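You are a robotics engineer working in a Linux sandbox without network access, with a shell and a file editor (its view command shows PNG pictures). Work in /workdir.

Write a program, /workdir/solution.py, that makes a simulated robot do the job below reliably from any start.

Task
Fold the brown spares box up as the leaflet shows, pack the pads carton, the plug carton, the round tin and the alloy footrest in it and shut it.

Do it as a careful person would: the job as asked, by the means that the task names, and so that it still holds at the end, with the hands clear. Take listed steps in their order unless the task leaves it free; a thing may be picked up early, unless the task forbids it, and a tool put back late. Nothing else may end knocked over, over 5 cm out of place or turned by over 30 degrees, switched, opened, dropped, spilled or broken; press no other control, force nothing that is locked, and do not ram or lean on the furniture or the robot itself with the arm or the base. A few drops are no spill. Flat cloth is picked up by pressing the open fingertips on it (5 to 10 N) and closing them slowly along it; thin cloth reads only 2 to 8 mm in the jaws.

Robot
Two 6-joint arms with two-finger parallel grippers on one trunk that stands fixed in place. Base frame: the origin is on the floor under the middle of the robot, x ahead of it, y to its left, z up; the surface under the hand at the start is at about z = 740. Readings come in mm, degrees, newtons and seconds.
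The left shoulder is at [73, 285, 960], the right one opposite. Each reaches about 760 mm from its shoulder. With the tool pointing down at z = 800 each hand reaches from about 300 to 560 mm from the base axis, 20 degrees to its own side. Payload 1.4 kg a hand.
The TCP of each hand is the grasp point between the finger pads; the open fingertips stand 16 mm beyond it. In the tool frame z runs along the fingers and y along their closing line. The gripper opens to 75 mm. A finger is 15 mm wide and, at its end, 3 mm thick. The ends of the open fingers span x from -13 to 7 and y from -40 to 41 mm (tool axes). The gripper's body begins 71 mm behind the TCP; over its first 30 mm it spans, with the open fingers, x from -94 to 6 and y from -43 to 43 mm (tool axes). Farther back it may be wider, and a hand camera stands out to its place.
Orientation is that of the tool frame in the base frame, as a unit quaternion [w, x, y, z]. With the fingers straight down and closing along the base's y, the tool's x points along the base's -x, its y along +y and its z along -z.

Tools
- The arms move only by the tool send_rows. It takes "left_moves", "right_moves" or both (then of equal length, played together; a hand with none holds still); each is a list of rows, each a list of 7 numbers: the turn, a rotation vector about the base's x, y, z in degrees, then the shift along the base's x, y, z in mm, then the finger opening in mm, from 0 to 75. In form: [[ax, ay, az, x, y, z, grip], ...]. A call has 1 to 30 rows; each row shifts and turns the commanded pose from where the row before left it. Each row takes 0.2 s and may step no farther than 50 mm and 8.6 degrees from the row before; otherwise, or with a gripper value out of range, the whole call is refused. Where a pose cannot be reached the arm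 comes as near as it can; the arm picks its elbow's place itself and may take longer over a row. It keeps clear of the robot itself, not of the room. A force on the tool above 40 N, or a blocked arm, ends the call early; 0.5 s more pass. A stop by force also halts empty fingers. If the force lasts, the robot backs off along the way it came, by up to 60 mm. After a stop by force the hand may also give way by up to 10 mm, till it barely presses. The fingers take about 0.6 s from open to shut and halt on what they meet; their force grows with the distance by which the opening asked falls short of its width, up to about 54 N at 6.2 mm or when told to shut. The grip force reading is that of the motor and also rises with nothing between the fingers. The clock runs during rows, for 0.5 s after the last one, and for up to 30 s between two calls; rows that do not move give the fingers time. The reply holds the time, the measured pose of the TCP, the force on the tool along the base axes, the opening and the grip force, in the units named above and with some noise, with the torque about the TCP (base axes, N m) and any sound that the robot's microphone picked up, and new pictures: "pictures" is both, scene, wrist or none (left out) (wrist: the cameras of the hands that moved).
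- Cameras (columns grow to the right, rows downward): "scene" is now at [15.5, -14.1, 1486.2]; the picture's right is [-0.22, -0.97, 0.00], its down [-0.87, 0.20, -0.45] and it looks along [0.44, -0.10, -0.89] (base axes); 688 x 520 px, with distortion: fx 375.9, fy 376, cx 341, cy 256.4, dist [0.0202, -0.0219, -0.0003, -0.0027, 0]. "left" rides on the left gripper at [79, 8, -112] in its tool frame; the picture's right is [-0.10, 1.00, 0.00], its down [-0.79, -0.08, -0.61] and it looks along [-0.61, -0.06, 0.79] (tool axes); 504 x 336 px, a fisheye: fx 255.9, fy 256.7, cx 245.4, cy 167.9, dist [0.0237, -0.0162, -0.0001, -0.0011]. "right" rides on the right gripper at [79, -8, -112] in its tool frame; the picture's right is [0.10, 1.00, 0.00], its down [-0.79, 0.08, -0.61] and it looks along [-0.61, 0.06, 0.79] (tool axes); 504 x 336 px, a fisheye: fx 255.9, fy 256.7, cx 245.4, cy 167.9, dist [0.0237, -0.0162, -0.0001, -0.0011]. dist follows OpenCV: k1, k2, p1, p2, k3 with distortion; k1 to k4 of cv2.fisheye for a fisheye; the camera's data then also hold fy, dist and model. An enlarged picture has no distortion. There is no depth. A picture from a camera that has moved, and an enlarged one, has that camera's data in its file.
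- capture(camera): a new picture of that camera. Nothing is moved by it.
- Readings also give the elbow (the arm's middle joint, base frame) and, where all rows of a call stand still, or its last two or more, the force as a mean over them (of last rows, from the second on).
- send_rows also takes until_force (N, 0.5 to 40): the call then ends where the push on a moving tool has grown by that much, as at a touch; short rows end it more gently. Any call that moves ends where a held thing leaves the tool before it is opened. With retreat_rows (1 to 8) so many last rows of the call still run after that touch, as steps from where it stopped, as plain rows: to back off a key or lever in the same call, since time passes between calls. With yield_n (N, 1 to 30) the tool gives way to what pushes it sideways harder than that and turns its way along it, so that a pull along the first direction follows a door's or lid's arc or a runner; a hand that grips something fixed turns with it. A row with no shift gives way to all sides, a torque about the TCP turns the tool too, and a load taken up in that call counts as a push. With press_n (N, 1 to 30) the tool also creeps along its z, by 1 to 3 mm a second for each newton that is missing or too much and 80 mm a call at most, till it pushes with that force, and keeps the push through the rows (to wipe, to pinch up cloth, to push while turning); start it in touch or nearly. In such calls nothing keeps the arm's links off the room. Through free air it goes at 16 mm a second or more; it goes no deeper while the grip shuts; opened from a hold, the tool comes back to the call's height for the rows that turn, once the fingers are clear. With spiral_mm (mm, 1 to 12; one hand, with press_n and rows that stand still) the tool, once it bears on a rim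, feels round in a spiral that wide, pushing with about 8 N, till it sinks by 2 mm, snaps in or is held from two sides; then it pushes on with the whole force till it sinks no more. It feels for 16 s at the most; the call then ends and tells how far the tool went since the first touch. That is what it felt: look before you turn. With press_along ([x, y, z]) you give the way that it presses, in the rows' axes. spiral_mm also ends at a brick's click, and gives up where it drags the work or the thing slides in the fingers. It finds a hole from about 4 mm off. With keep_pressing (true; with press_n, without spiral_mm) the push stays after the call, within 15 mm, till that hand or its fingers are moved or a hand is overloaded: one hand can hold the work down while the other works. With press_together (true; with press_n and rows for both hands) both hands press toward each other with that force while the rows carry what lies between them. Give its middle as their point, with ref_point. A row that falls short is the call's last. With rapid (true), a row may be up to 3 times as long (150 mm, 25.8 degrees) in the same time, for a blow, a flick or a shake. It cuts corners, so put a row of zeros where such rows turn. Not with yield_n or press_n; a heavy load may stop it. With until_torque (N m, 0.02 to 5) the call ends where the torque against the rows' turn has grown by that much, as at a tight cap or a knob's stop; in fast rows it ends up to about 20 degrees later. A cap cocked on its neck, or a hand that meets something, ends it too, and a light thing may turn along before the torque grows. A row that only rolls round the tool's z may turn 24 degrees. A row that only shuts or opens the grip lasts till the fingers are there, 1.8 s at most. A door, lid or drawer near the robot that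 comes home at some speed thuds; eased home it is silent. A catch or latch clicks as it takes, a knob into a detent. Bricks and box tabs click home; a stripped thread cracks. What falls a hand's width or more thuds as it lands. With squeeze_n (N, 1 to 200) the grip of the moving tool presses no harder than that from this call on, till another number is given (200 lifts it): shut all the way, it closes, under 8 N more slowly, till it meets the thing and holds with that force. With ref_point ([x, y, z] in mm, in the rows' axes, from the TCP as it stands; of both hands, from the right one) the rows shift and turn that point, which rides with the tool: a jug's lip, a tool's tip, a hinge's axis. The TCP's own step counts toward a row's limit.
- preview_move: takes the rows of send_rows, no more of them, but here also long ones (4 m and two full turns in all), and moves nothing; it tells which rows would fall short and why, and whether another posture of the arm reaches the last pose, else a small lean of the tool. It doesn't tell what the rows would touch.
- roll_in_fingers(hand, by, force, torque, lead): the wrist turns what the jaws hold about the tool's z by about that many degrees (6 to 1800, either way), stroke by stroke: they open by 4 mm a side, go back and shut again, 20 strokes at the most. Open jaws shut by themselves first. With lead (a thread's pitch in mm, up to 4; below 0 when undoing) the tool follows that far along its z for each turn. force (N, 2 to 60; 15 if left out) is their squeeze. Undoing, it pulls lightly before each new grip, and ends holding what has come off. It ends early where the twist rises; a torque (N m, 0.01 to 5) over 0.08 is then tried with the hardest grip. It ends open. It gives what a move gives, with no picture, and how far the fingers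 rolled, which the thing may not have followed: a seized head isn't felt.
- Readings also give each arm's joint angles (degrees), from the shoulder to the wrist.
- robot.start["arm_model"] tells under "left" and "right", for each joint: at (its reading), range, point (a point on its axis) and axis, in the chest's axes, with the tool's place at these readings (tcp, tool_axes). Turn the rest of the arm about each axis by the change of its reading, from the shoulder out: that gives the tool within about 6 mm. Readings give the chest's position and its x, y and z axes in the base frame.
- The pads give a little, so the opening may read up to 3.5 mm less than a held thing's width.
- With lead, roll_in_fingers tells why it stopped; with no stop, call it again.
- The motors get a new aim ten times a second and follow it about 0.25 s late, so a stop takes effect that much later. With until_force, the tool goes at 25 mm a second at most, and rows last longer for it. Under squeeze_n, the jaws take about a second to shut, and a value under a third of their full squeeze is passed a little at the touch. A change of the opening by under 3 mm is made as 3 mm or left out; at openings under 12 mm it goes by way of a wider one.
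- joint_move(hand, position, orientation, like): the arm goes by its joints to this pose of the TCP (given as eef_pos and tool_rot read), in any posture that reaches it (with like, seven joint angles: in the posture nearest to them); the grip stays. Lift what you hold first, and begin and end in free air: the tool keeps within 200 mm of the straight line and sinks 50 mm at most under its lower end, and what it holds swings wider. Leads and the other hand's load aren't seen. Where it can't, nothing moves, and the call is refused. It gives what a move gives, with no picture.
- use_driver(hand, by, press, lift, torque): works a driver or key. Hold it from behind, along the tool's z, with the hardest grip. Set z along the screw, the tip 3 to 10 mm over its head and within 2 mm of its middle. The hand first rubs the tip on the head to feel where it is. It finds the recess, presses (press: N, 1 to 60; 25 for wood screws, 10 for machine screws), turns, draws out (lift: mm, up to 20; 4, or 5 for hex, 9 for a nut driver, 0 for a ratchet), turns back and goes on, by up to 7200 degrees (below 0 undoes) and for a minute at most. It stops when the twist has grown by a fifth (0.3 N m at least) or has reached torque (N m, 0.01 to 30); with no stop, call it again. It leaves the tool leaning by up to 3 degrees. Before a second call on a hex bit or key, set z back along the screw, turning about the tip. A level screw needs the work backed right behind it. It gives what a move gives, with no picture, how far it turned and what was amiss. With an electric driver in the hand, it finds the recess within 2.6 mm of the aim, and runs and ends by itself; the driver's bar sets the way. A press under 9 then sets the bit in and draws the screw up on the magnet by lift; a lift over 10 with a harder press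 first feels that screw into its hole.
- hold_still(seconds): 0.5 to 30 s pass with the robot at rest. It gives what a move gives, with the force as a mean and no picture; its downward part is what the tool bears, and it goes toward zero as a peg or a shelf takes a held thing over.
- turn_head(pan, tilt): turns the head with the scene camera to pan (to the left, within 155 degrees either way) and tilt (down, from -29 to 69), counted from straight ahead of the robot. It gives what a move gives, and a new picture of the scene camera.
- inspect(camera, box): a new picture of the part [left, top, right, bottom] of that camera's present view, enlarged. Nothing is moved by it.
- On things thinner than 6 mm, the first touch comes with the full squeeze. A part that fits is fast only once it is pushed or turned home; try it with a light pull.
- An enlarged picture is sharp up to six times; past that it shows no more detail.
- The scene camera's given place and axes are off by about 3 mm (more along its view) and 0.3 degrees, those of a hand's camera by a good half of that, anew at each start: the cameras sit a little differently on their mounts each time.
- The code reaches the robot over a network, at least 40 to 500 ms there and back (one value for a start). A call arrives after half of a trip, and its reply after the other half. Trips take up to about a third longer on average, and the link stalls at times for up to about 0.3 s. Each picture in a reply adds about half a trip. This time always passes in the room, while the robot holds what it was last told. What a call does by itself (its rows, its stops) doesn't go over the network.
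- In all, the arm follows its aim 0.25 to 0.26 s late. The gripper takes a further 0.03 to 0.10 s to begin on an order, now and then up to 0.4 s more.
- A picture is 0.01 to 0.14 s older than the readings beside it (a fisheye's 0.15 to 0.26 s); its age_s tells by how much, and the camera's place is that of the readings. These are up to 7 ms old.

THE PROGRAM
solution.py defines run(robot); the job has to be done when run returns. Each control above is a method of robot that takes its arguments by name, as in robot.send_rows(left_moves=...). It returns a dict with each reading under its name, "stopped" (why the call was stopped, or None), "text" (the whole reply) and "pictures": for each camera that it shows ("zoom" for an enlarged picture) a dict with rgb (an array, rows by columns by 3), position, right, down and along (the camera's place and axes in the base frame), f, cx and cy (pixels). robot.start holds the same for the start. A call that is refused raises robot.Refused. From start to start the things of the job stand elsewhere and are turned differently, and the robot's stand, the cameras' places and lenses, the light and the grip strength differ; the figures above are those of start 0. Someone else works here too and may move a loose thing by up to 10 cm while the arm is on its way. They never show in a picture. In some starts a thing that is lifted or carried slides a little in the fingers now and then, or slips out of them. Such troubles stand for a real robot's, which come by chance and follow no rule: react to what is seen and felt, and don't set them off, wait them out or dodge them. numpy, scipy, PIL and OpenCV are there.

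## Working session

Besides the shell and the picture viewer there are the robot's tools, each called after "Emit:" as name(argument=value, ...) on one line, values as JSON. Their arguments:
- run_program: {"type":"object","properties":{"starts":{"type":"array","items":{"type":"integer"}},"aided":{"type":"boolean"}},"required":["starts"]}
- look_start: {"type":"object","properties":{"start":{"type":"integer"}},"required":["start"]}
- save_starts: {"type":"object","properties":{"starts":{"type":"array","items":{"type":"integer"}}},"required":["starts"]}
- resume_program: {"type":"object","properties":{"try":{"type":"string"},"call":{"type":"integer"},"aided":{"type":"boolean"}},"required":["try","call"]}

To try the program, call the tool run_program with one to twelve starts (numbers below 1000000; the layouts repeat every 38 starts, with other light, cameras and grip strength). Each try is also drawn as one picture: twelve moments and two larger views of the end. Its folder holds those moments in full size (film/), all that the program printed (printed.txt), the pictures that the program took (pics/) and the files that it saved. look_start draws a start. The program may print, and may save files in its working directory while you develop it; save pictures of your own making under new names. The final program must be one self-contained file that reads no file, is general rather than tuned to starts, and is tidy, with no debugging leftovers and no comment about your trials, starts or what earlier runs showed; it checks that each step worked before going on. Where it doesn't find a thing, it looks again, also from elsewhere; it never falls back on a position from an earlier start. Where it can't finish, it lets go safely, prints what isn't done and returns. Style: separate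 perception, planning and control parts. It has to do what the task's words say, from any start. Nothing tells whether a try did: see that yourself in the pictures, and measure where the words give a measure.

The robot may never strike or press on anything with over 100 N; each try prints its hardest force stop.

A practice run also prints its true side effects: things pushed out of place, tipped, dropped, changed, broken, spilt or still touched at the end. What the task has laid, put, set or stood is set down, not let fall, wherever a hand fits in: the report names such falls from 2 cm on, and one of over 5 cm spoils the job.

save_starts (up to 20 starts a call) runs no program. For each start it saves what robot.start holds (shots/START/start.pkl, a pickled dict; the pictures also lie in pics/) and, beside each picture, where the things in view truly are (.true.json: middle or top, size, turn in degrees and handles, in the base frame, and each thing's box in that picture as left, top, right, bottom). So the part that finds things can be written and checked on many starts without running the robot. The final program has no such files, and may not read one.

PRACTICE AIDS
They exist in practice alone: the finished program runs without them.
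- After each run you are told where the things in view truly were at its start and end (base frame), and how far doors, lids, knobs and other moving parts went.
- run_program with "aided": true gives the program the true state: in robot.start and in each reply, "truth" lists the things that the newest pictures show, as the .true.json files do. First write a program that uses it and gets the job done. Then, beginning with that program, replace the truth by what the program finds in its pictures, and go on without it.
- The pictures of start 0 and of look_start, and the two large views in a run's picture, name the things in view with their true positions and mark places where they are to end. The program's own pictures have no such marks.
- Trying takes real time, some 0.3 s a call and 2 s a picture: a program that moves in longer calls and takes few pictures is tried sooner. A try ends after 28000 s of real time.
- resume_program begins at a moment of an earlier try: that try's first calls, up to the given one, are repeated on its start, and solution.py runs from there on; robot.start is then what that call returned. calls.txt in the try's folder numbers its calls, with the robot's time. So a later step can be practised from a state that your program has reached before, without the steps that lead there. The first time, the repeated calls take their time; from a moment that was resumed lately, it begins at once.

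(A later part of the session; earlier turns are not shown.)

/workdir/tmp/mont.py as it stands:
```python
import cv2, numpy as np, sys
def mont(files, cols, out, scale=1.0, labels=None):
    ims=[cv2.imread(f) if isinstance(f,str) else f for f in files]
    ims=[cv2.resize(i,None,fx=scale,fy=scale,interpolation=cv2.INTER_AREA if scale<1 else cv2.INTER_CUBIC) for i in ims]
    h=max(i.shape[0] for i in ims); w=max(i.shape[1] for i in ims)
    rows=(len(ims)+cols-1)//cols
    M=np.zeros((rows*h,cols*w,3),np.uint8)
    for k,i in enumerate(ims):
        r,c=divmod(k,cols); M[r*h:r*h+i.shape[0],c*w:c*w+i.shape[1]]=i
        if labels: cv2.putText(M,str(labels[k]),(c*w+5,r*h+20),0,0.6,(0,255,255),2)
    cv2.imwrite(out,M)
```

```bash
cd /workdir; ls -R runs/003_start7 | head -80; cat runs/003_start7/calls.txt; head -c 1500 runs/003_start7/printed.txt
```

```text
runs/003_start7:
calls.txt
film
film.png
pics
printed.txt
solution.py

runs/003_start7/film:
00_0s.png
01_0s.png
02_3s.png
03_3s.png
04_3s.png
05_5s.png
06_5s.png
07_9s.png
08_9s.png
09_9s.png
10_11s.png
11_11s.png

runs/003_start7/pics:
000_left.json
000_left.png
000_right.json
000_right.png
000_scene.json
000_scene.png
001_left.json
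001_left.png
001_right.json
001_right.png
001_scene.json
001_scene.png
002_scene.json
002_scene.png
003_zoom.json
003_zoom.png
004_zoom.json
004_zoom.png
005_zoom.json
005_zoom.png
006_zoom.json
006_zoom.png
007_zoom.json
007_zoom.png
008_scene.json
008_scene.png
009_zoom.json
009_zoom.png
010_zoom.json
010_zoom.png
011_zoom.json
011_zoom.png
1 3.1 s send_rows
2 5.2 s turn_head
3 5.6 s inspect
4 6.1 s inspect
5 6.7 s inspect
6 7.1 s inspect
7 7.6 s inspect
8 9.3 s turn_head
9 9.8 s inspect
10 10.2 s inspect
11 10.8 s inspect
t: 0.0
left_eef_pos: [316.5, 98.2, 950.4]
left_tool_rot: [-0.002, 0.008, 1.0, -0.004]
left_ft_force: [0.1, 0.1, 0.7]
left_moment: [-0.01, 0.0, -0.01]
left_opening: 75.0
left_finger_force: 0.1
left_joint angles: [33.7, 20.0, 0.0, 87.8, 72.2, 89.5, 32.9]
left_elbow: [151.9, 239.0, 1207.9]
right_eef_pos: [379.2, -214.6, 950.2]
right_tool_rot: [-0.001, -0.004, 1.0, 0.005]
right_ft_force: [0.4, 0.0, 0.1]
right_moment: [0.0, -0.01, 0.02]
right_opening: 75.0
right_finger_force: 0.1
right_joint angles: [13.0, 22.5, 0.0, 84.3, 73.1, 89.3, 12.6]
right_elbow: [178.0, -273.2, 1204.1]
chest position: [0.1, 0.1, 960.0]
chest axes: [[1.0, 0.0, 0.0], [0.0, 1.0, 0.0], [0.0, 0.0, 1.0]]
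head pan, tilt: [4.2, 66.0]
t: 3.1
left_eef_pos: [248.0, 517.2, 998.6]
left_tool_rot: [0.003, -0.008, 1.0, 0.003]
left_ft_force: [-3.6, -3.9, -2.9]
left_moment: [0.04, -0.06, 0.09]
left_opening: 75.0
left_finger_force: 0.1
left_joint angles: [-43.2, 9.8, 0.0, 89.7, 80.1, 90.0, -42.3]
left_elbow: [107.1, 343.9, 1220.1]
right_eef_pos: [247.5, -479.6, 997.4]
right_tool_rot: [-0.004, 0.009, 1.0, 0.0]
right_ft_force: [-3.2, 2.5, -3.5]
right_moment: [-0.11, -0.05, -0.08]
right_opening: 75.0
right_finger_force: 0.1
right_joint angles: [-37.8, 5.0, 0.0, 95.4, 79.9, 90.3, -36.7]
right_elbow: [93.8, -326.0, 1223.0]
left joints allow a turn about the tool's z of: [70.0, -170.0]
right joints allow a turn about the tool's z of: [170.0, -80.0]
chest position: [0.1, 0.1, 960.0]
chest axes: [[1.0, 0.0, 0.0], [0.0, 1.0, 0.0], [0
```

View /workdir/runs/003_start7/film.png

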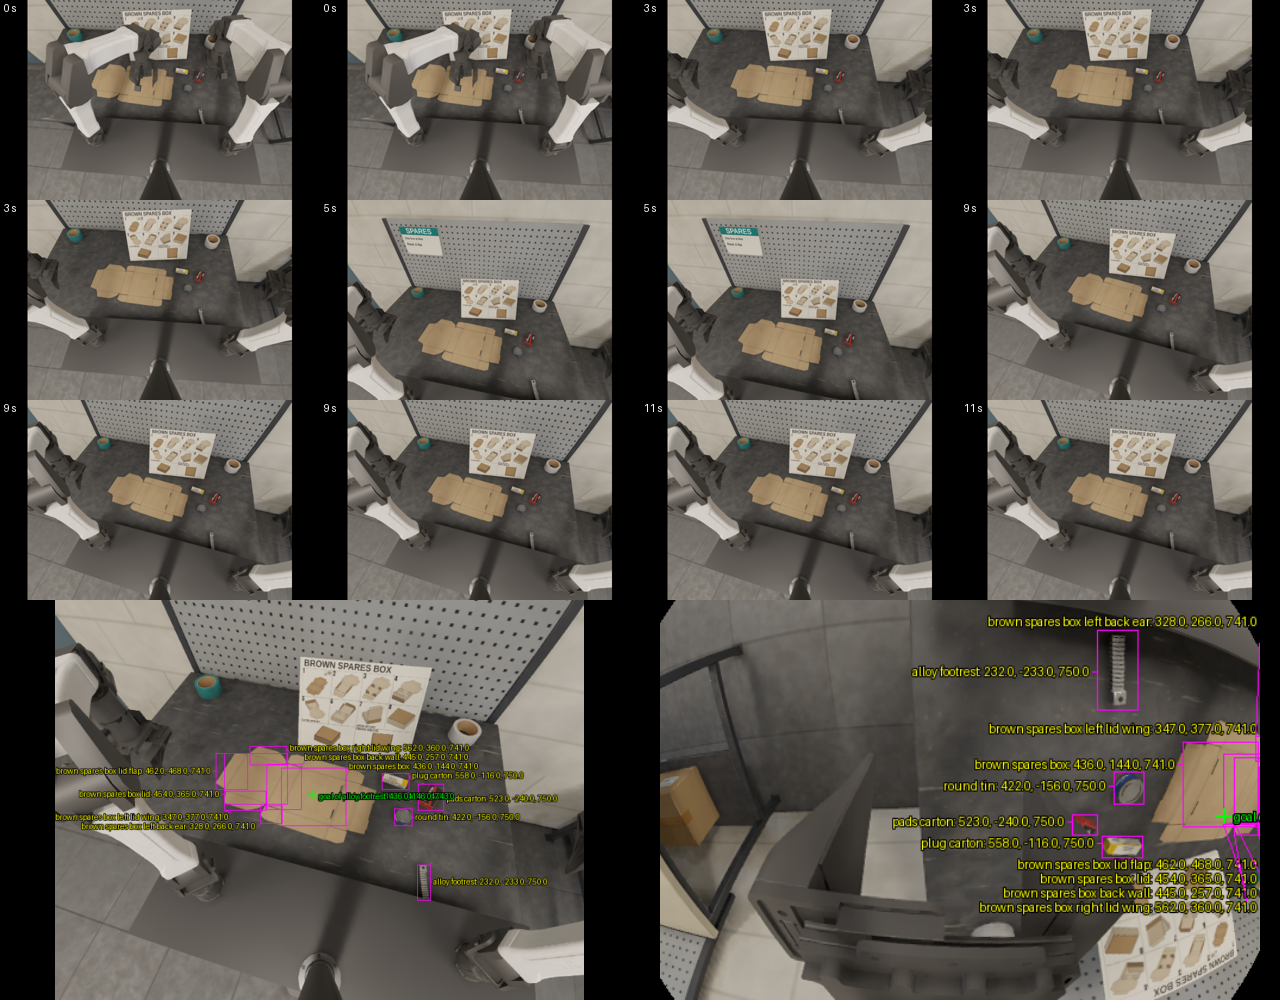

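```bash
cd /workdir; python3 -c "
import sys; sys.path.insert(0,'tmp')
from mont import *
mont([f'runs/003_start7/pics/00{i}_zoom.png' for i in (3,4,5,6,7)]+['runs/003_start7/pics/009_zoom.png'],3,'tmp/m0.png',1.0)
"
```

```text
(no output)
```

View /workdir/tmp/m0.png

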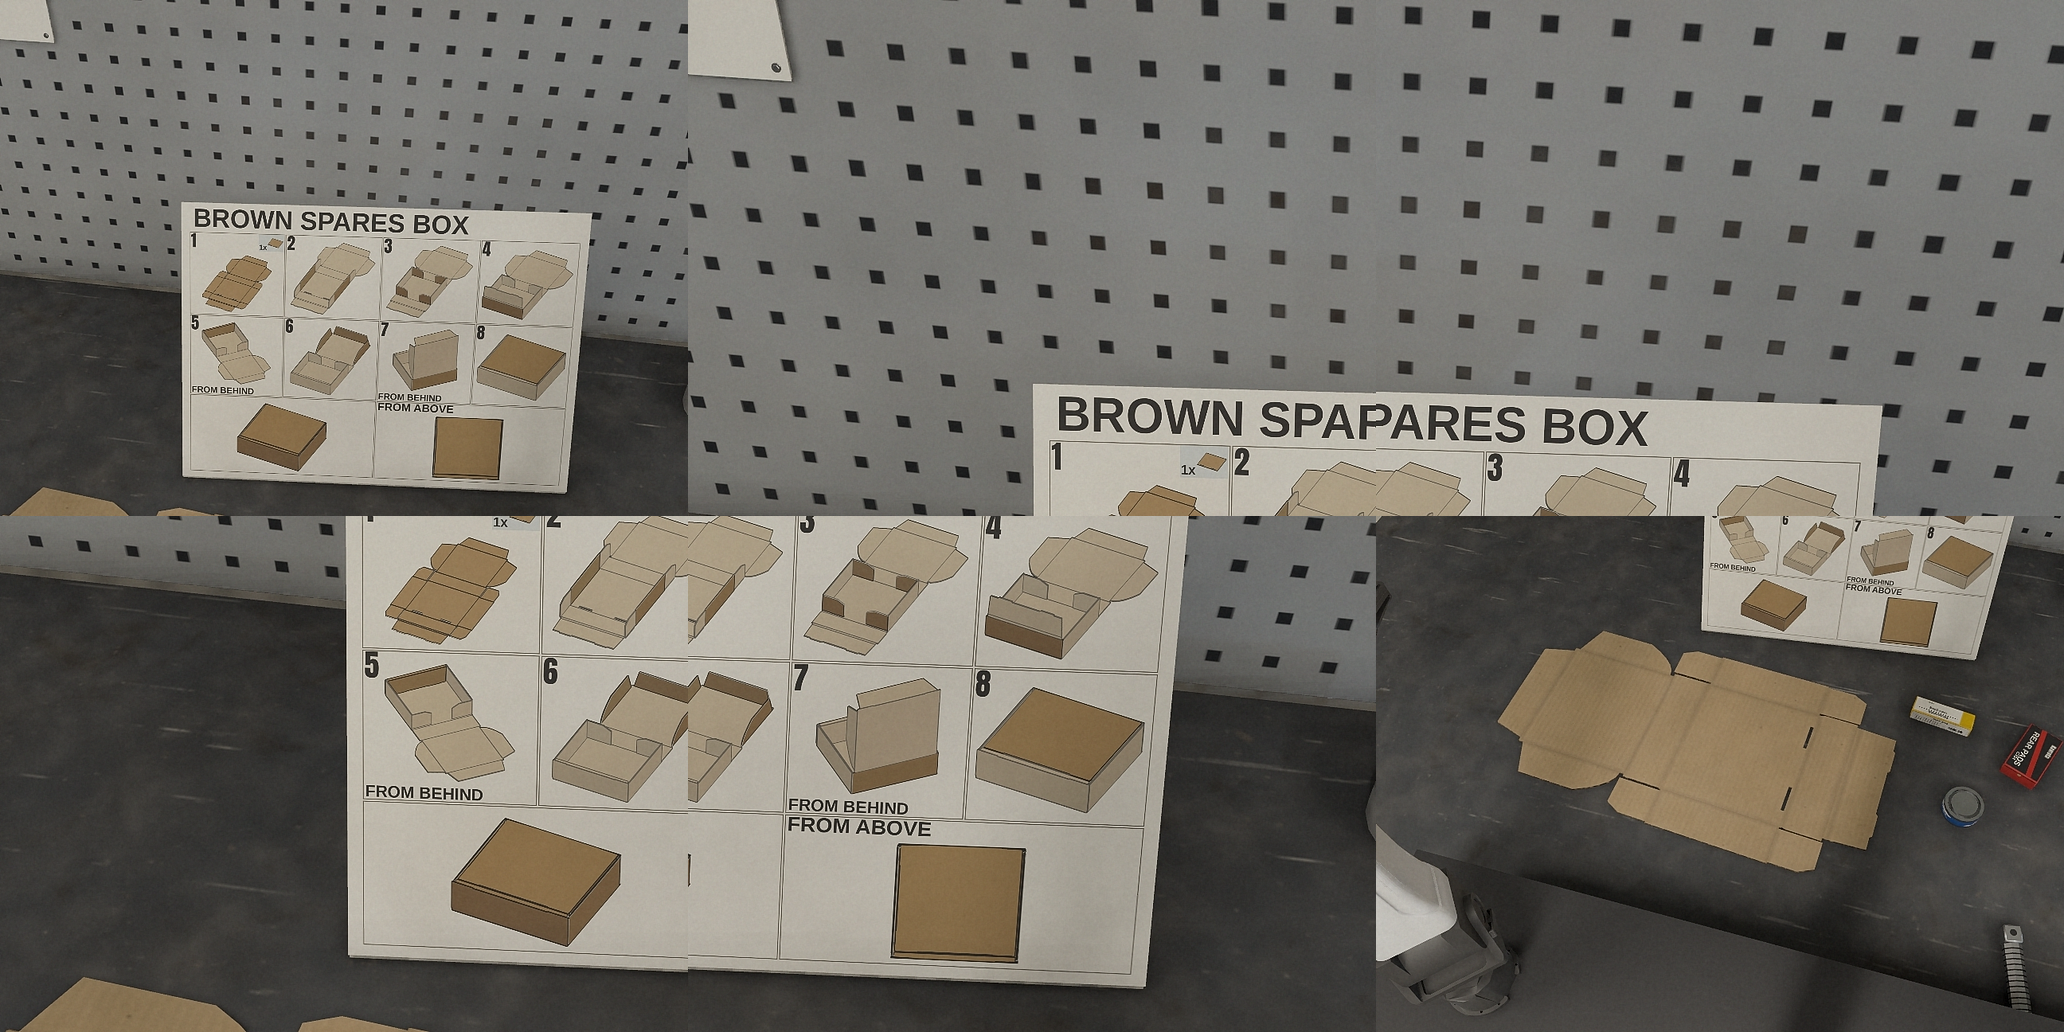

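```bash
cd /workdir; python3 - <<'E'
import json, numpy as np, collections
acc=collections.defaultdict(list)
for i in range(38):
    T={}
    for c in ('scene','left','right'):
        for t in json.load(open(f'/workdir/shots/{i}/pics/000_{c}.true.json'))['things']: T[t['name']]=t
    b=T['brown spares box']; c=np.array(b['centre']); 
    # refine yaw
    a=np.radians(b['yaw'])
    if 'brown spares box lid' in T and 'brown spares box inner wall' in T:
        d=np.array(T['brown spares box lid']['centre'])-T['brown spares box inner wall']['centre']; a=np.arctan2(d[1],d[0])-np.pi/2
    R=np.array([[np.cos(a),-np.sin(a),0],[np.sin(a),np.cos(a),0],[0,0,1]])
    for n,t in T.items():
        if 'pivot' in t:
            acc[n+' centre'].append(R.T@(np.array(t['centre'])-c)); acc[n+' pivot'].append(R.T@(np.array(t['pivot'])-c)); acc[n+' axis'].append(R.T@np.array(t['axis'])); acc[n+' so'].append(t['shut_open'])
            if 'handles' in t: acc[n+' handle'].append(R.T@(np.array(t['handles'][0])-c))
    if 'leaflet' in T: print(T['leaflet'])
for k in sorted(acc): print(k[17:],len(acc[k]),np.round(np.mean(acc[k],0),1),np.round(np.std(acc[k],0),1))
E
cat > solution.py <<'E'
import numpy as np
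def run(robot):
    s=robot.start
    p=np.array(s['left_eef_pos']); q=np.array(s['right_eef_pos'])
    dl=(np.array([250,520,1000])-p)/12; dr=(np.array([250,-480,1000])-q)/12
    r=robot.send_rows(left_moves=[[0,0,0,*dl,75]]*12,right_moves=[[0,0,0,*dr,75]]*12,pictures='both')
    r=robot.turn_head(pan=3,tilt=40)
    r=robot.turn_head(pan=18,tilt=60)
    c=r['pictures']['scene']
    for u in (215,290,365):
      for v in (190,260):
        r=robot.inspect(camera='scene',box=[u,v,u+110,v+83])
    r=robot.turn_head(pan=10,tilt=42)
    for u in (295,370):
      for v in (200,245):
        r=robot.inspect(camera='scene',box=[u,v,u+80,v+60])
E
```

```text
{'name': 'leaflet', 'centre': [624.0, 150.0, 873.0], 'size': [420.0, 193.0, 265.0], 'yaw': -93.0, 'tilt': 0, 'foot_top_z': [740.0, 1005.0], 'box': [265, 185, 472, 363]}
back wall axis 38 [ 1. -0.  0.] [0. 0. 0.]
back wall centre 38 [-1.000e-01  1.132e+02  0.000e+00] [0.8 0.4 0. ]
back wall pivot 38 [-0.  86.6  0. ] [0.6 0.4 0. ]
back wall so 38 [90.  0.] [0. 0.]
front wall axis 38 [-1.  0.  0.] [0. 0. 0.]
front wall centre 38 [   0.  -113.3    0. ] [0.7 0.4 0. ]
front wall pivot 38 [ -0.1 -86.6   0. ] [0.6 0.4 0. ]
front wall so 38 [90.  0.] [0. 0.]
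inner wall axis 37 [-1.  0.  0.] [0. 0. 0.]
inner wall centre 37 [  -0.  -172.7    0. ] [0.9 0.4 0. ]
inner wall handle 37 [  -0.  -190.7    0. ] [1.  0.4 0. ]
inner wall pivot 37 [  -0.  -146.4    0. ] [0.8 0.4 0. ]
inner wall so 37 [90.  0.] [0. 0.]
left back ear axis 38 [ 1. -0.  0.] [0. 0. 0.]
left back ear centre 38 [-118.1  112.4    0. ] [0.7 0.8 0. ]
left back ear handle 38 [-107.5  135.1    0. ] [0.8 0.6 0. ]
left back ear pivot 38 [-118.8   83.2    0. ] [0.7 0.8 0. ]
left back ear so 38 [90.  0.] [0. 0.]
left front ear axis 37 [-1.  0.  0.] [0. 0. 0.]
left front ear centre 37 [-118.  -112.5    0. ] [0.6 0.8 0. ]
left front ear handle 37 [-107.5 -135.3    0. ] [0.9 0.7 0. ]
left front ear pivot 37 [-118.8  -83.2    0. ] [0.6 0.8 0. ]
left front ear so 37 [90.  0.] [0. 0.]
left lid wing axis 14 [-0.  1.  0.] [0. 0. 0.]
left lid wing centre 14 [-108.   224.5    0. ] [1.1 0.8 0. ]
left lid wing handle 14 [-124.4  236.7    0. ] [1.1 0.8 0. ]
left lid wing pivot 14 [-87.4 221.1   0. ] [0.9 0.7 0. ]
left lid wing so 14 [90.  0.] [0. 0.]
left side axis 38 [0. 1. 0.] [0. 0. 0.]
left side centre 38 [-118.2   -0.     0. ] [0.4 0.8 0. ]
left side pivot 38 [-91.5  -0.    0. ] [0.4 0.7 0. ]
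left side so 38 [90.  0.] [0. 0.]
lid axis 6 [ 1. -0.  0.] [0. 0. 0.]
lid centre 6 [2.000e-01 2.214e+02 0.000e+00] [0.8 0.4 0. ]
lid pivot 6 [1.000e-01 1.395e+02 0.000e+00] [0.7 0.2 0. ]
lid so 6 [90.  0.] [0. 0.]
right back ear axis 25 [ 1. -0.  0.] [0. 0. 0.]
right back ear centre 25 [118.2 112.4   0. ] [0.8 0.6 0. ]
right back ear handle 25 [113.8 135.    0. ] [1.  0.7 0. ]
right back ear pivot 25 [118.8  82.9   0. ] [0.6 0.7 0. ]
right back ear so 25 [90.  0.] [0. 0.]
right front ear axis 32 [-1. -0.  0.] [0. 0. 0.]
right front ear centre 32 [ 118.1 -112.5    0. ] [0.7 0.7 0. ]
right front ear handle 32 [ 113.8 -135.3    0. ] [0.9 0.6 0. ]
right front ear pivot 32 [118.8 -83.2   0. ] [0.5 0.6 0. ]
right front ear so 32 [90.  0.] [0. 0.]
right side axis 38 [-0. -1.  0.] [0. 0. 0.]
right side centre 38 [118.2  -0.    0. ] [0.4 0.7 0. ]
right side pivot 38 [91.5 -0.   0. ] [0.4 0.6 0. ]
right side so 38 [90.  0.] [0. 0.]
wall top axis 38 [-1.  0.  0.] [0. 0. 0.]
wall top centre 38 [  -0. -143.    0.] [0.8 0.3 0. ]
wall top pivot 38 [  -0.  -139.7    0. ] [0.9 0.4 0. ]
wall top so 38 [90.  0.] [0. 0.]
```

Emit:
run_program(starts=[7], aided=true)

```text
start 7: the program ran to its end; ended at 14 s after 14 calls; force stops 0; side effects: none; picture: runs/004_start7/film.png
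truly, at the start (base frame, mm): brown spares box middle [436.0, 144.0, 741.0], turned -5.0 degrees; pads carton middle [523.0, -240.0, 750.0], turned 156.0 degrees; brown spares box inside top [436.0, 146.0, 743.0], turned -5.0 degrees; plug carton middle [558.0, -116.0, 750.0], turned 81.0 degrees; round tin middle [422.0, -156.0, 750.0], turned -177.0 degrees; alloy footrest middle [232.0, -233.0, 750.0], turned -169.0 degrees; brown spares box left side middle [318.0, 154.0, 741.0], turned to 0.0 degrees (shut 90.0, open 0.0); brown spares box left front ear middle [309.0, 42.0, 741.0], turned to -0.0 degrees (shut 90.0, open 0.0); brown spares box front wall middle [427.0, 31.0, 741.0], turned to -0.0 degrees (shut 90.0, open 0.0); brown spares box wall top middle [425.0, 2.0, 741.0], turned to -0.0 degrees (shut 90.0, open 0.0); brown spares box inner wall middle [422.0, -28.0, 741.0], turned to -0.0 degrees (shut 90.0, open 0.0); brown spares box left back ear middle [328.0, 266.0, 741.0], turned to 0.0 degrees (shut 90.0, open 0.0); brown spares box back wall middle [445.0, 257.0, 741.0], turned to -0.0 degrees (shut 90.0, open 0.0); brown spares box right side middle [554.0, 135.0, 741.0], turned to 0.0 degrees (shut 90.0, open 0.0); brown spares box right front ear middle [545.0, 23.0, 741.0], turned to -0.0 degrees (shut 90.0, open 0.0); brown spares box left lid wing middle [347.0, 377.0, 741.0], turned to 0.0 degrees (shut 90.0, open 0.0)
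truly, at the end (base frame, mm): brown spares box middle [436.0, 144.0, 741.0], turned -5.0 degrees; pads carton middle [523.0, -240.0, 750.0], turned 156.0 degrees; brown spares box inside top [436.0, 146.0, 743.0], turned -5.0 degrees; plug carton middle [558.0, -116.0, 750.0], turned 81.0 degrees; round tin middle [422.0, -156.0, 750.0], turned -177.0 degrees; alloy footrest middle [232.0, -233.0, 750.0], turned -169.0 degrees; brown spares box left lid wing middle [347.0, 377.0, 741.0], turned to 0.0 degrees (shut 90.0, open 0.0); brown spares box lid flap middle [462.0, 468.0, 741.0], turned to 0.0 degrees (shut 90.0, open 0.0); brown spares box lid middle [454.0, 365.0, 741.0], turned to 0.0 degrees (shut 90.0, open 0.0); brown spares box left back ear middle [328.0, 266.0, 741.0], turned to 0.0 degrees (shut 90.0, open 0.0); brown spares box back wall middle [445.0, 257.0, 741.0], turned to -0.0 degrees (shut 90.0, open 0.0); brown spares box right lid wing middle [562.0, 360.0, 741.0], turned to 0.0 degrees (shut 90.0, open 0.0)
truly, parts that move: brown spares box left side turns from 90 (shut) to 0 (open) degrees: 0 at the start, 0 to 0 on the way, 0 at the end; brown spares box left front ear turns from 90 (shut) to 0 (open) degrees: -0 at the start, -0 to -0 on the way, -0 at the end; brown spares box front wall turns from 90 (shut) to 0 (open) degrees: -0 at the start, -0 to -0 on the way, -0 at the end; brown spares box wall top turns from 90 (shut) to 0 (open) degrees: -0 at the start, -0 to -0 on the way, -0 at the end; brown spares box inner wall turns from 90 (shut) to 0 (open) degrees: -0 at the start, -0 to -0 on the way, -0 at the end; brown spares box left back ear turns from 90 (shut) to 0 (open) degrees: 0 at the start, 0 to 0 on the way, 0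 at the end; brown spares box back wall turns from 90 (shut) to 0 (open) degrees: -0 at the start, -0 to -0 on the way, -0 at the end; brown spares box right side turns from 90 (shut) to 0 (open) degrees: 0 at the start, 0 to 0 on the way, 0 at the end
```

```bash
cd /workdir; ls runs/004_start7/pics; mkdir -p lib; cat > tmp/ortho.py <<'E'
import cv2, json, numpy as np
def load(base):
    c=json.load(open(base+'.json')); c={k:(np.array(v,float) if isinstance(v,list) else v) for k,v in c.items()}
    c['bgr']=cv2.imread(base+'.png'); c['rgb']=c['bgr'][...,::-1].copy(); return c
def project(c,P):
    d=np.asarray(P,float)-c['position']
    x=d@c['right']; y=d@c['down']; z=d@c['along']
    m=c.get('model')
    if m=='fisheye':
        r=np.hypot(x,y); th=np.arctan2(r,z); k=c['dist']
        td=th*(1+k[0]*th**2+k[1]*th**4+k[2]*th**6+k[3]*th**8); s=td/np.maximum(r,1e-9)
        a,b=x*s,y*s
    else:
        a,b=x/z,y/z
        if m=='radial':
            k1,k2,p1,p2,k3=c['dist']; r2=a*a+b*b; g=1+k1*r2+k2*r2*r2+k3*r2**3
            a,b=a*g+2*p1*a*b+p2*(r2+2*a*a), b*g+p1*(r2+2*b*b)+2*p2*a*b
    return np.stack([c['cx']+c['f']*a,c['cy']+c.get('fy',c['f'])*b],-1)
def ortho(c,cen,yaw,xr,yr,z,s):
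    a=np.radians(yaw)
    ys,xs=np.meshgrid(np.arange(yr[1],yr[0],-1/s),np.arange(xr[1],xr[0],-1/s))
    P=np.stack([cen[0]+np.cos(a)*xs-np.sin(a)*ys,cen[1]+np.sin(a)*xs+np.cos(a)*ys,np.full_like(xs,z)],-1)
    uv=project(c,P).astype(np.float32)
    h,w=c['bgr'].shape[:2]
    ok=(uv[...,0]>2)&(uv[...,0]<w-3)&(uv[...,1]>2)&(uv[...,1]<h-3)
    return cv2.remap(c['bgr'],uv[...,0],uv[...,1],cv2.INTER_CUBIC),ok
E
python3 - <<'E'
import sys; sys.path.insert(0,'/workdir/tmp')
from ortho import *
from mont import *
M=None
s=3.2
for i in range(4,10):
    c=load(f'/workdir/runs/004_start7/pics/{i:03d}_zoom')
    im,ok=ortho(c,(436,144),-4.7,(-170,170),(-230,370),743,s)
    if M is None: M=np.zeros_like(im)
    M[ok]=im[ok]
for y in range(-200,370,50):
    u=int((370-y)*s); cv2.line(M,(u,0),(u,15),(0,255,255)); cv2.putText(M,str(y),(u,30),0,0.5,(0,255,255))
for x in range(-150,170,50):
    v=int((170-x)*s); cv2.line(M,(0,v),(15,v),(0,255,255)); cv2.putText(M,str(x),(18,v),0,0.5,(0,255,255))
cv2.imwrite('/workdir/tmp/o.png',M)
mont([f'/workdir/runs/004_start7/pics/{i:03d}_zoom.png' for i in (11,13,12,14)],2,'/workdir/tmp/m0.png',1.4)
E
```

```text
000_left.json
000_left.png
000_right.json
000_right.png
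000_scene.json
000_scene.png
001_left.json
001_left.png
001_right.json
001_right.png
001_scene.json
001_scene.png
002_scene.json
002_scene.png
003_scene.json
003_scene.png
004_zoom.json
004_zoom.png
005_zoom.json
005_zoom.png
006_zoom.json
006_zoom.png
007_zoom.json
007_zoom.png
008_zoom.json
008_zoom.png
009_zoom.json
009_zoom.png
010_scene.json
010_scene.png
011_zoom.json
011_zoom.png
012_zoom.json
012_zoom.png
013_zoom.json
013_zoom.png
014_zoom.json
014_zoom.png
```

View /workdir/tmp/o.png

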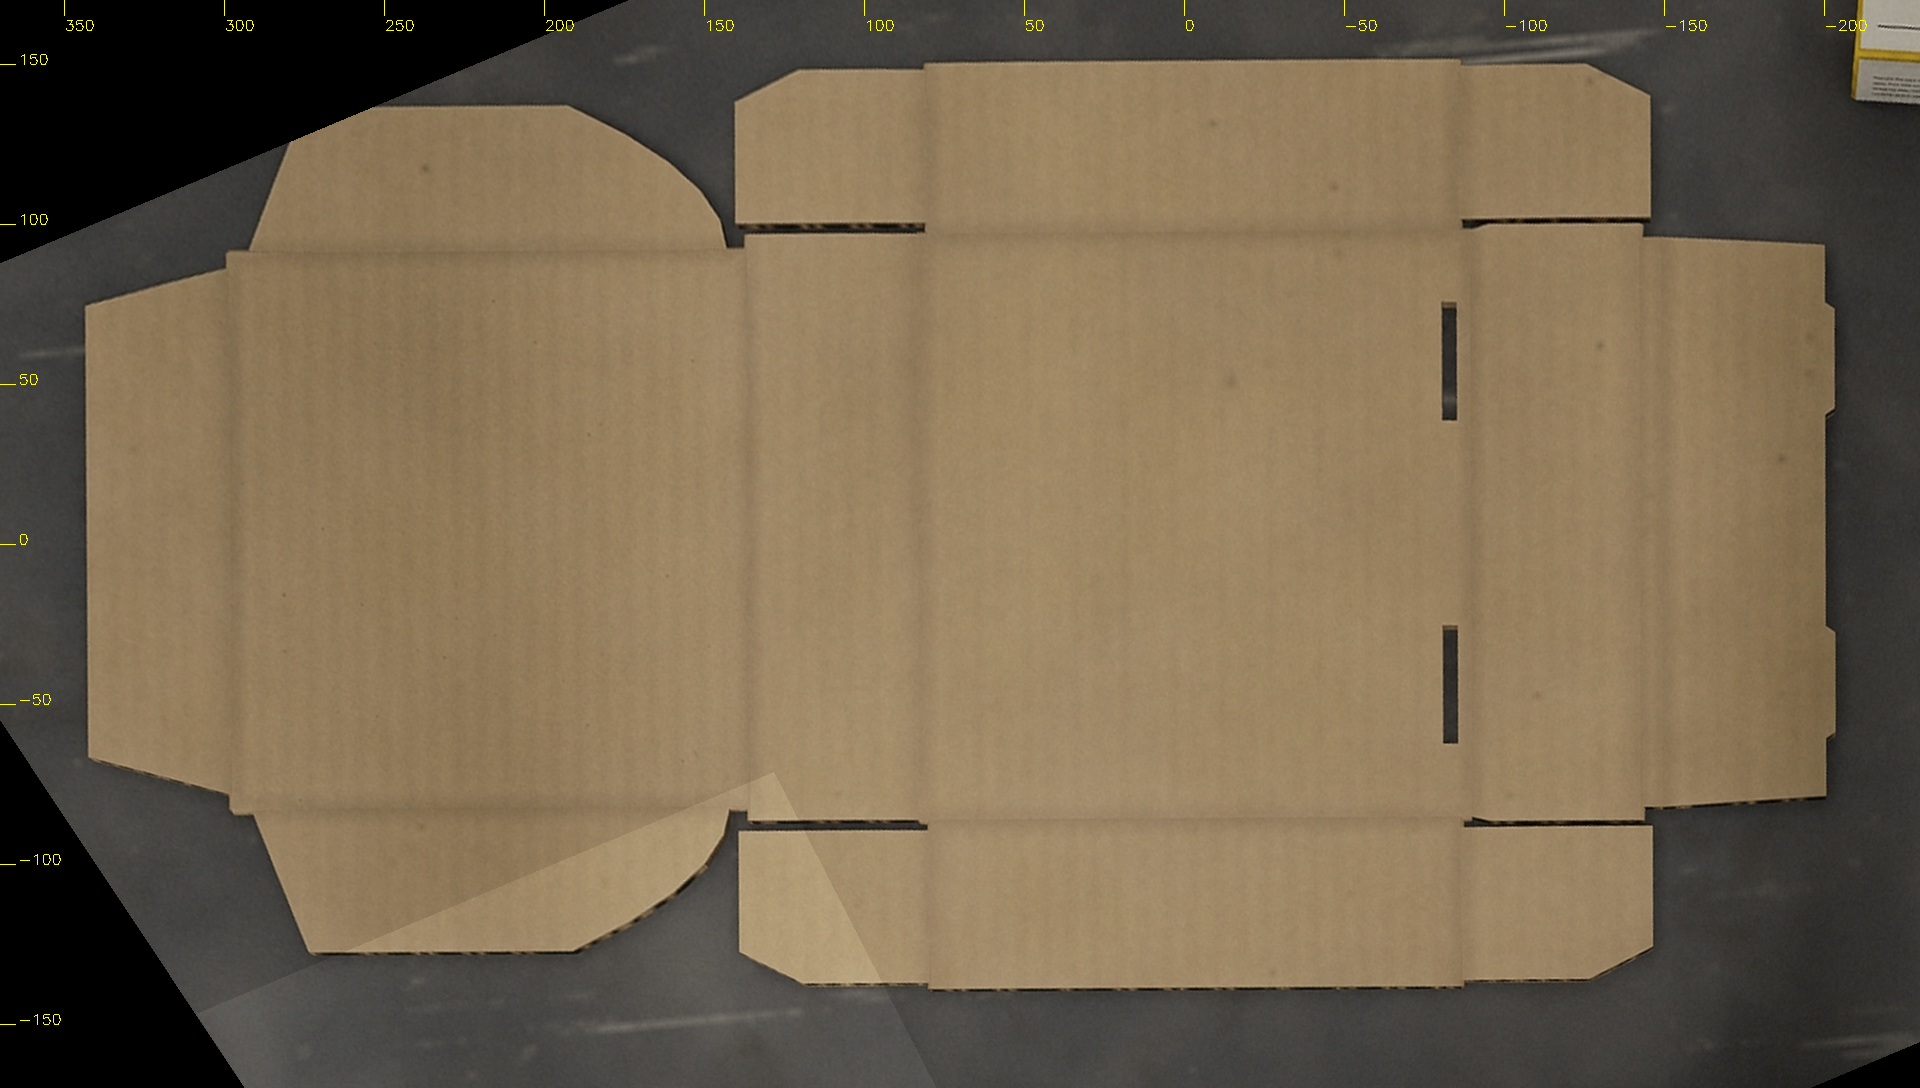

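View /workdir/tmp/m0.png

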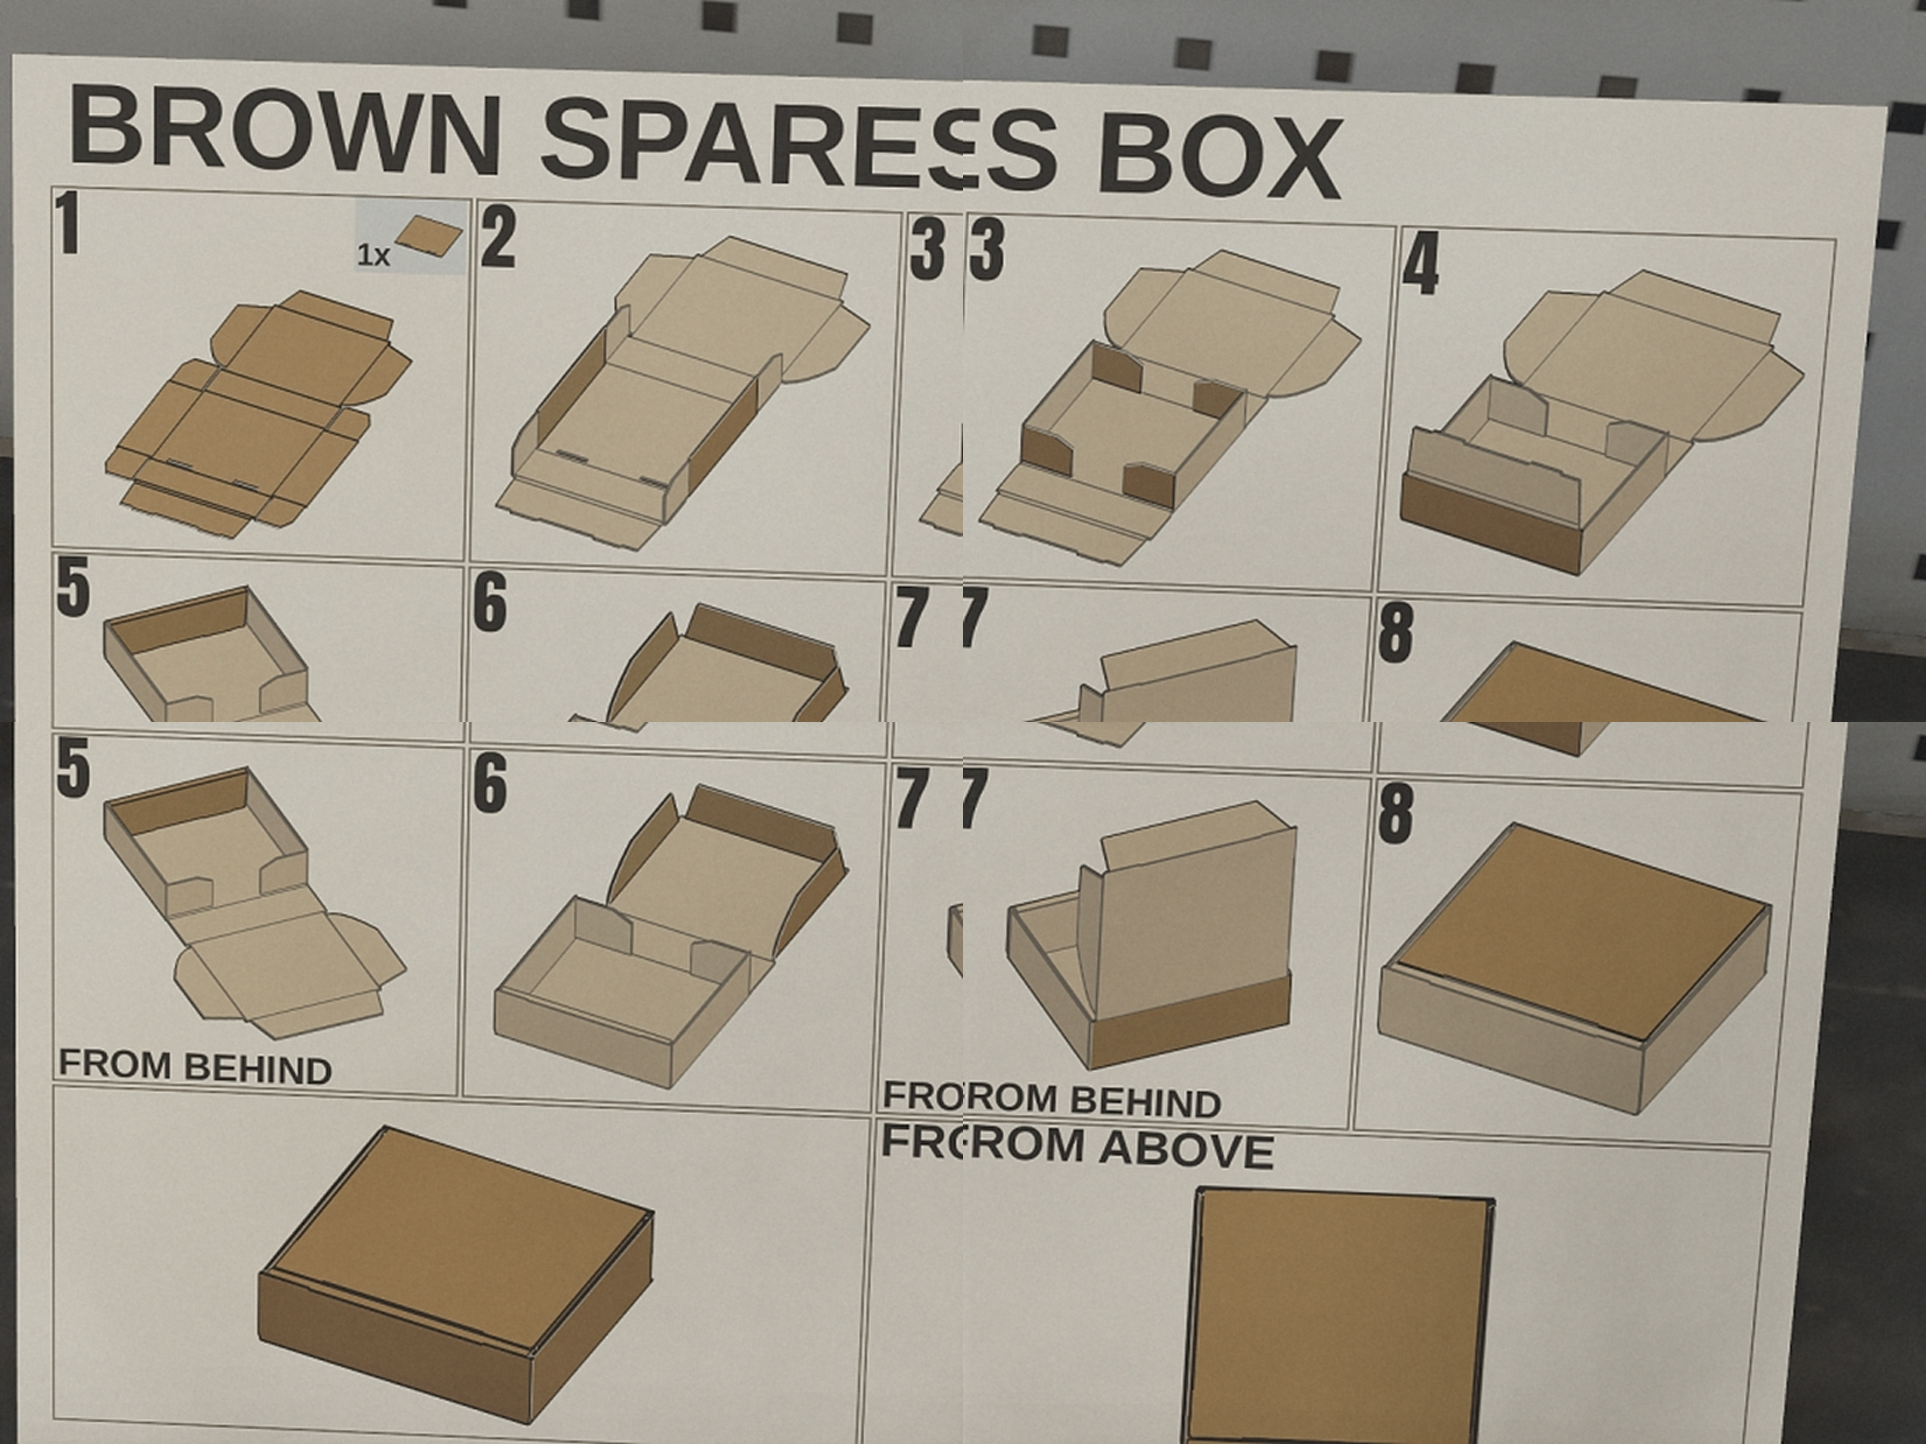

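```bash
cd /workdir; pip list 2>/dev/null | head -40; which gcc g++ cc; cat > tmp/kin.py <<'E'
import numpy as np, pickle
from scipy.spatial.transform import Rotation as Rot
def zero_model(m):
    """axes and points at all-zero readings"""
    idx=[0,1,3,4,5,6]
    P=[np.array(m['point'][i],float) for i in idx]; A=[np.array(m['axis'][i],float) for i in idx]; at=[m['at'][i] for i in idx]
    tcp=np.array(m['tcp'],float); T=np.array(m['tool_axes'],float).T
    ref=[0,0,90,0,90,0]
    for j in range(6):
        R=Rot.from_rotvec(A[j]/np.linalg.norm(A[j])*np.radians(ref[j]-at[j])).as_matrix()
        for k in range(j+1,6):
            P[k]=P[j]+R@(P[k]-P[j]); A[k]=R@A[k]
        tcp=P[j]+R@(tcp-P[j]); T=R@T
    return P,A,tcp,T
if __name__=='__main__':
  for s in (0,1,7):
    d=pickle.load(open(f'/workdir/shots/{s}/start.pkl','rb'))
    for h in ('left','right'):
        P,A,t,T=zero_model(d['arm_model'][h])
        print(s,h,np.round(P,1).tolist(),np.round(A,2).tolist(),np.round(t,1),np.round(T,3).tolist())
E
python3 tmp/kin.py
cat > solution.py <<'E'
import numpy as np
from scipy.spatial.transform import Rotation as Rot
def rot(q): return Rot.from_quat([q[1],q[2],q[3],q[0]])
DOWN=Rot.from_matrix(np.array([[-1,0,0],[0,1,0],[0,0,-1.]]))
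class A:
    def __init__(s,robot,h):
        s.r=robot; s.h=h; s.p=np.array(robot.start[h+'_eef_pos']); s.R=rot(robot.start[h+'_tool_rot']); s.g=75
    def go(s,p,R,g=None,**k):
        if g is not None: s.g=g
        p=np.array(p,float); rv=(R*s.R.inv()).as_rotvec(degrees=True)
        n=int(max(np.linalg.norm(p-s.p)/30,np.linalg.norm(rv)/8))+1
        r=s.r.send_rows(**{s.h+'_moves':[[*(rv/n),*((p-s.p)/n),s.g]]*n+[[0]*6+[s.g]]*3},**k)
        s.p=p; s.R=R
        print(s.h,p,'->',np.round(np.array(r[s.h+'_eef_pos'])-p,1),np.round((rot(r[s.h+'_tool_rot'])*R.inv()).as_rotvec(degrees=True),1),r[s.h+'_ft_force'],r[s.h+'_joint angles'],r['stopped'])
        return r
def run(robot):
    L=A(robot,'left'); R=A(robot,'right')
    L.go([250,520,1000],DOWN)
    r=robot.turn_head(pan=-10,tilt=50)
    c=r['pictures']['scene']
    def zoom(p,w=130):
        d=np.array(p)-c['position']; u=c['cx']+c['f']*(d@c['right'])/(d@c['along']); v=c['cy']+c['f']*(d@c['down'])/(d@c['along'])
        robot.inspect(camera='scene',box=[int(u-w/2),int(v-w*3/8),int(u+w/2),int(v+w*3/8)])
    R.go([380,-200,1000],DOWN)
    for k in range(3):
        R.go([380,-200,1000],DOWN)
    for k in range(4):
        R.go([380+2*k,-200,1000],DOWN)
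    # fingers toward +y, level
    Ra=Rot.from_euler('z',70,degrees=True)*Rot.from_euler('y',-80,degrees=True)*DOWN
    R.go([400,-30,1100],Rot.from_euler('z',40,degrees=True)*Rot.from_euler('y',-45,degrees=True)*DOWN)
    r=R.go([380,20,1100],Ra,pictures='wrist'); zoom([380,-30,1100],190)
    r=R.go([380,20,1100],Ra,0,pictures='wrist'); zoom([380,-30,1100],190)
    Rb=Ra*Rot.from_euler('z',60,degrees=True)
    r=R.go([380,20,1100],Rb,0); zoom([380,-30,1100],190)
    r=R.go([380,20,1100],Rb,75); zoom([380,-30,1100],190)
    Rb=Ra*Rot.from_euler('z',-35,degrees=True)
    r=R.go([380,20,1100],Rb,75); zoom([380,-30,1100],190)
    r=R.go([380,20,1100],Rb,0); zoom([380,-30,1100],190)
    print(r['text'])
E
```

```text
0 left [[60.0, 300.0, -40.9], [80.0, 300.0, 0.0], [80.0, 299.9, 264.0], [325.0, 300.0, 324.0], [398.9, 300.0, 363.5], [434.3, 300.0, 323.9]] [[0.0, 0.0, -1.0], [-0.0, 1.0, 0.0], [-0.0, 1.0, -0.0], [-0.0, 1.0, 0.0], [-0.0, -0.0, 1.0], [-1.0, -0.0, -0.0]] [565.2 300.  279.9] [[0.0, -0.0, 1.0], [0.0, 1.0, 0.0], [-1.0, 0.0, 0.0]]
0 right [[60.0, -300.0, -40.9], [80.0, -299.9, 0.0], [80.0, -300.0, 264.0], [325.0, -300.0, 323.9], [399.0, -299.9, 363.4], [434.3, -300.0, 323.9]] [[0.0, 0.0, 1.0], [-0.0, 1.0, 0.0], [-0.0, 1.0, -0.0], [-0.0, 1.0, -0.0], [-0.0, -0.0, -1.0], [1.0, 0.0, -0.0]] [ 565.3 -300.   279.8] [[-0.0, -0.0, 1.0], [-0.0, 1.0, 0.0], [-1.0, -0.0, -0.0]]
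1 left [[60.0, 300.0, -40.9], [80.0, 300.0, 0.0], [80.0, 300.0, 264.0], [325.0, 300.0, 324.0], [399.0, 300.0, 363.5], [434.3, 300.0, 324.1]] [[0.0, 0.0, -1.0], [-0.0, 1.0, 0.0], [-0.0, 1.0, 0.0], [-0.0, 1.0, 0.0], [-0.0, -0.0, 1.0], [-1.0, -0.0, -0.0]] [565.3 300.1 280. ] [[0.0, 0.0, 1.0], [0.0, 1.0, 0.0], [-1.0, 0.0, 0.0]]
1 right [[60.0, -300.0, -40.9], [80.0, -300.0, 0.0], [80.0, -300.0, 264.0], [325.0, -300.0, 324.0], [399.0, -300.0, 363.4], [434.3, -300.0, 324.0]] [[0.0, 0.0, 1.0], [0.0, 1.0, 0.0], [0.0, 1.0, -0.0], [0.0, 1.0, -0.0], [0.0, -0.0, -1.0], [1.0, -0.0, 0.0]] [ 565.3 -300.   280. ] [[0.0, 0.0, 1.0], [-0.0, 1.0, -0.0], [-1.0, -0.0, 0.0]]
7 left [[60.0, 300.0, -40.9], [80.0, 300.0, -0.0], [80.0, 299.9, 264.0], [325.0, 300.0, 324.0], [399.0, 300.0, 363.5], [434.3, 299.9, 324.1]] [[0.0, 0.0, -1.0], [0.0, 1.0, 0.0], [0.0, 1.0, -0.0], [0.0, 1.0, -0.0], [-0.0, 0.0, 1.0], [-1.0, 0.0, -0.0]] [565.3 299.9 280.1] [[0.0, 0.0, 1.0], [0.0, 1.0, -0.0], [-1.0, -0.0, 0.0]]
7 right [[60.0, -300.0, -40.9], [80.0, -300.0, 0.0], [80.0, -300.0, 264.0], [324.9, -300.0, 324.0], [399.0, -300.0, 363.6], [434.2, -300.0, 324.1]] [[0.0, 0.0, 1.0], [-0.0, 1.0, 0.0], [-0.0, 1.0, 0.0], [-0.0, 1.0, 0.0], [0.0, 0.0, -1.0], [1.0, 0.0, 0.0]] [ 565.2 -300.   280. ] [[0.0, -0.0, 1.0], [-0.0, 1.0, 0.0], [-1.0, -0.0, 0.0]]which: no gcc in (/usr/local/sbin:/usr/local/bin:/usr/sbin:/usr/bin:/sbin:/bin)
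which: no g++ in (/usr/local/sbin:/usr/local/bin:/usr/sbin:/usr/bin:/sbin:/bin)
which: no cc in (/usr/local/sbin:/usr/local/bin:/usr/sbin:/usr/bin:/sbin:/bin)
```

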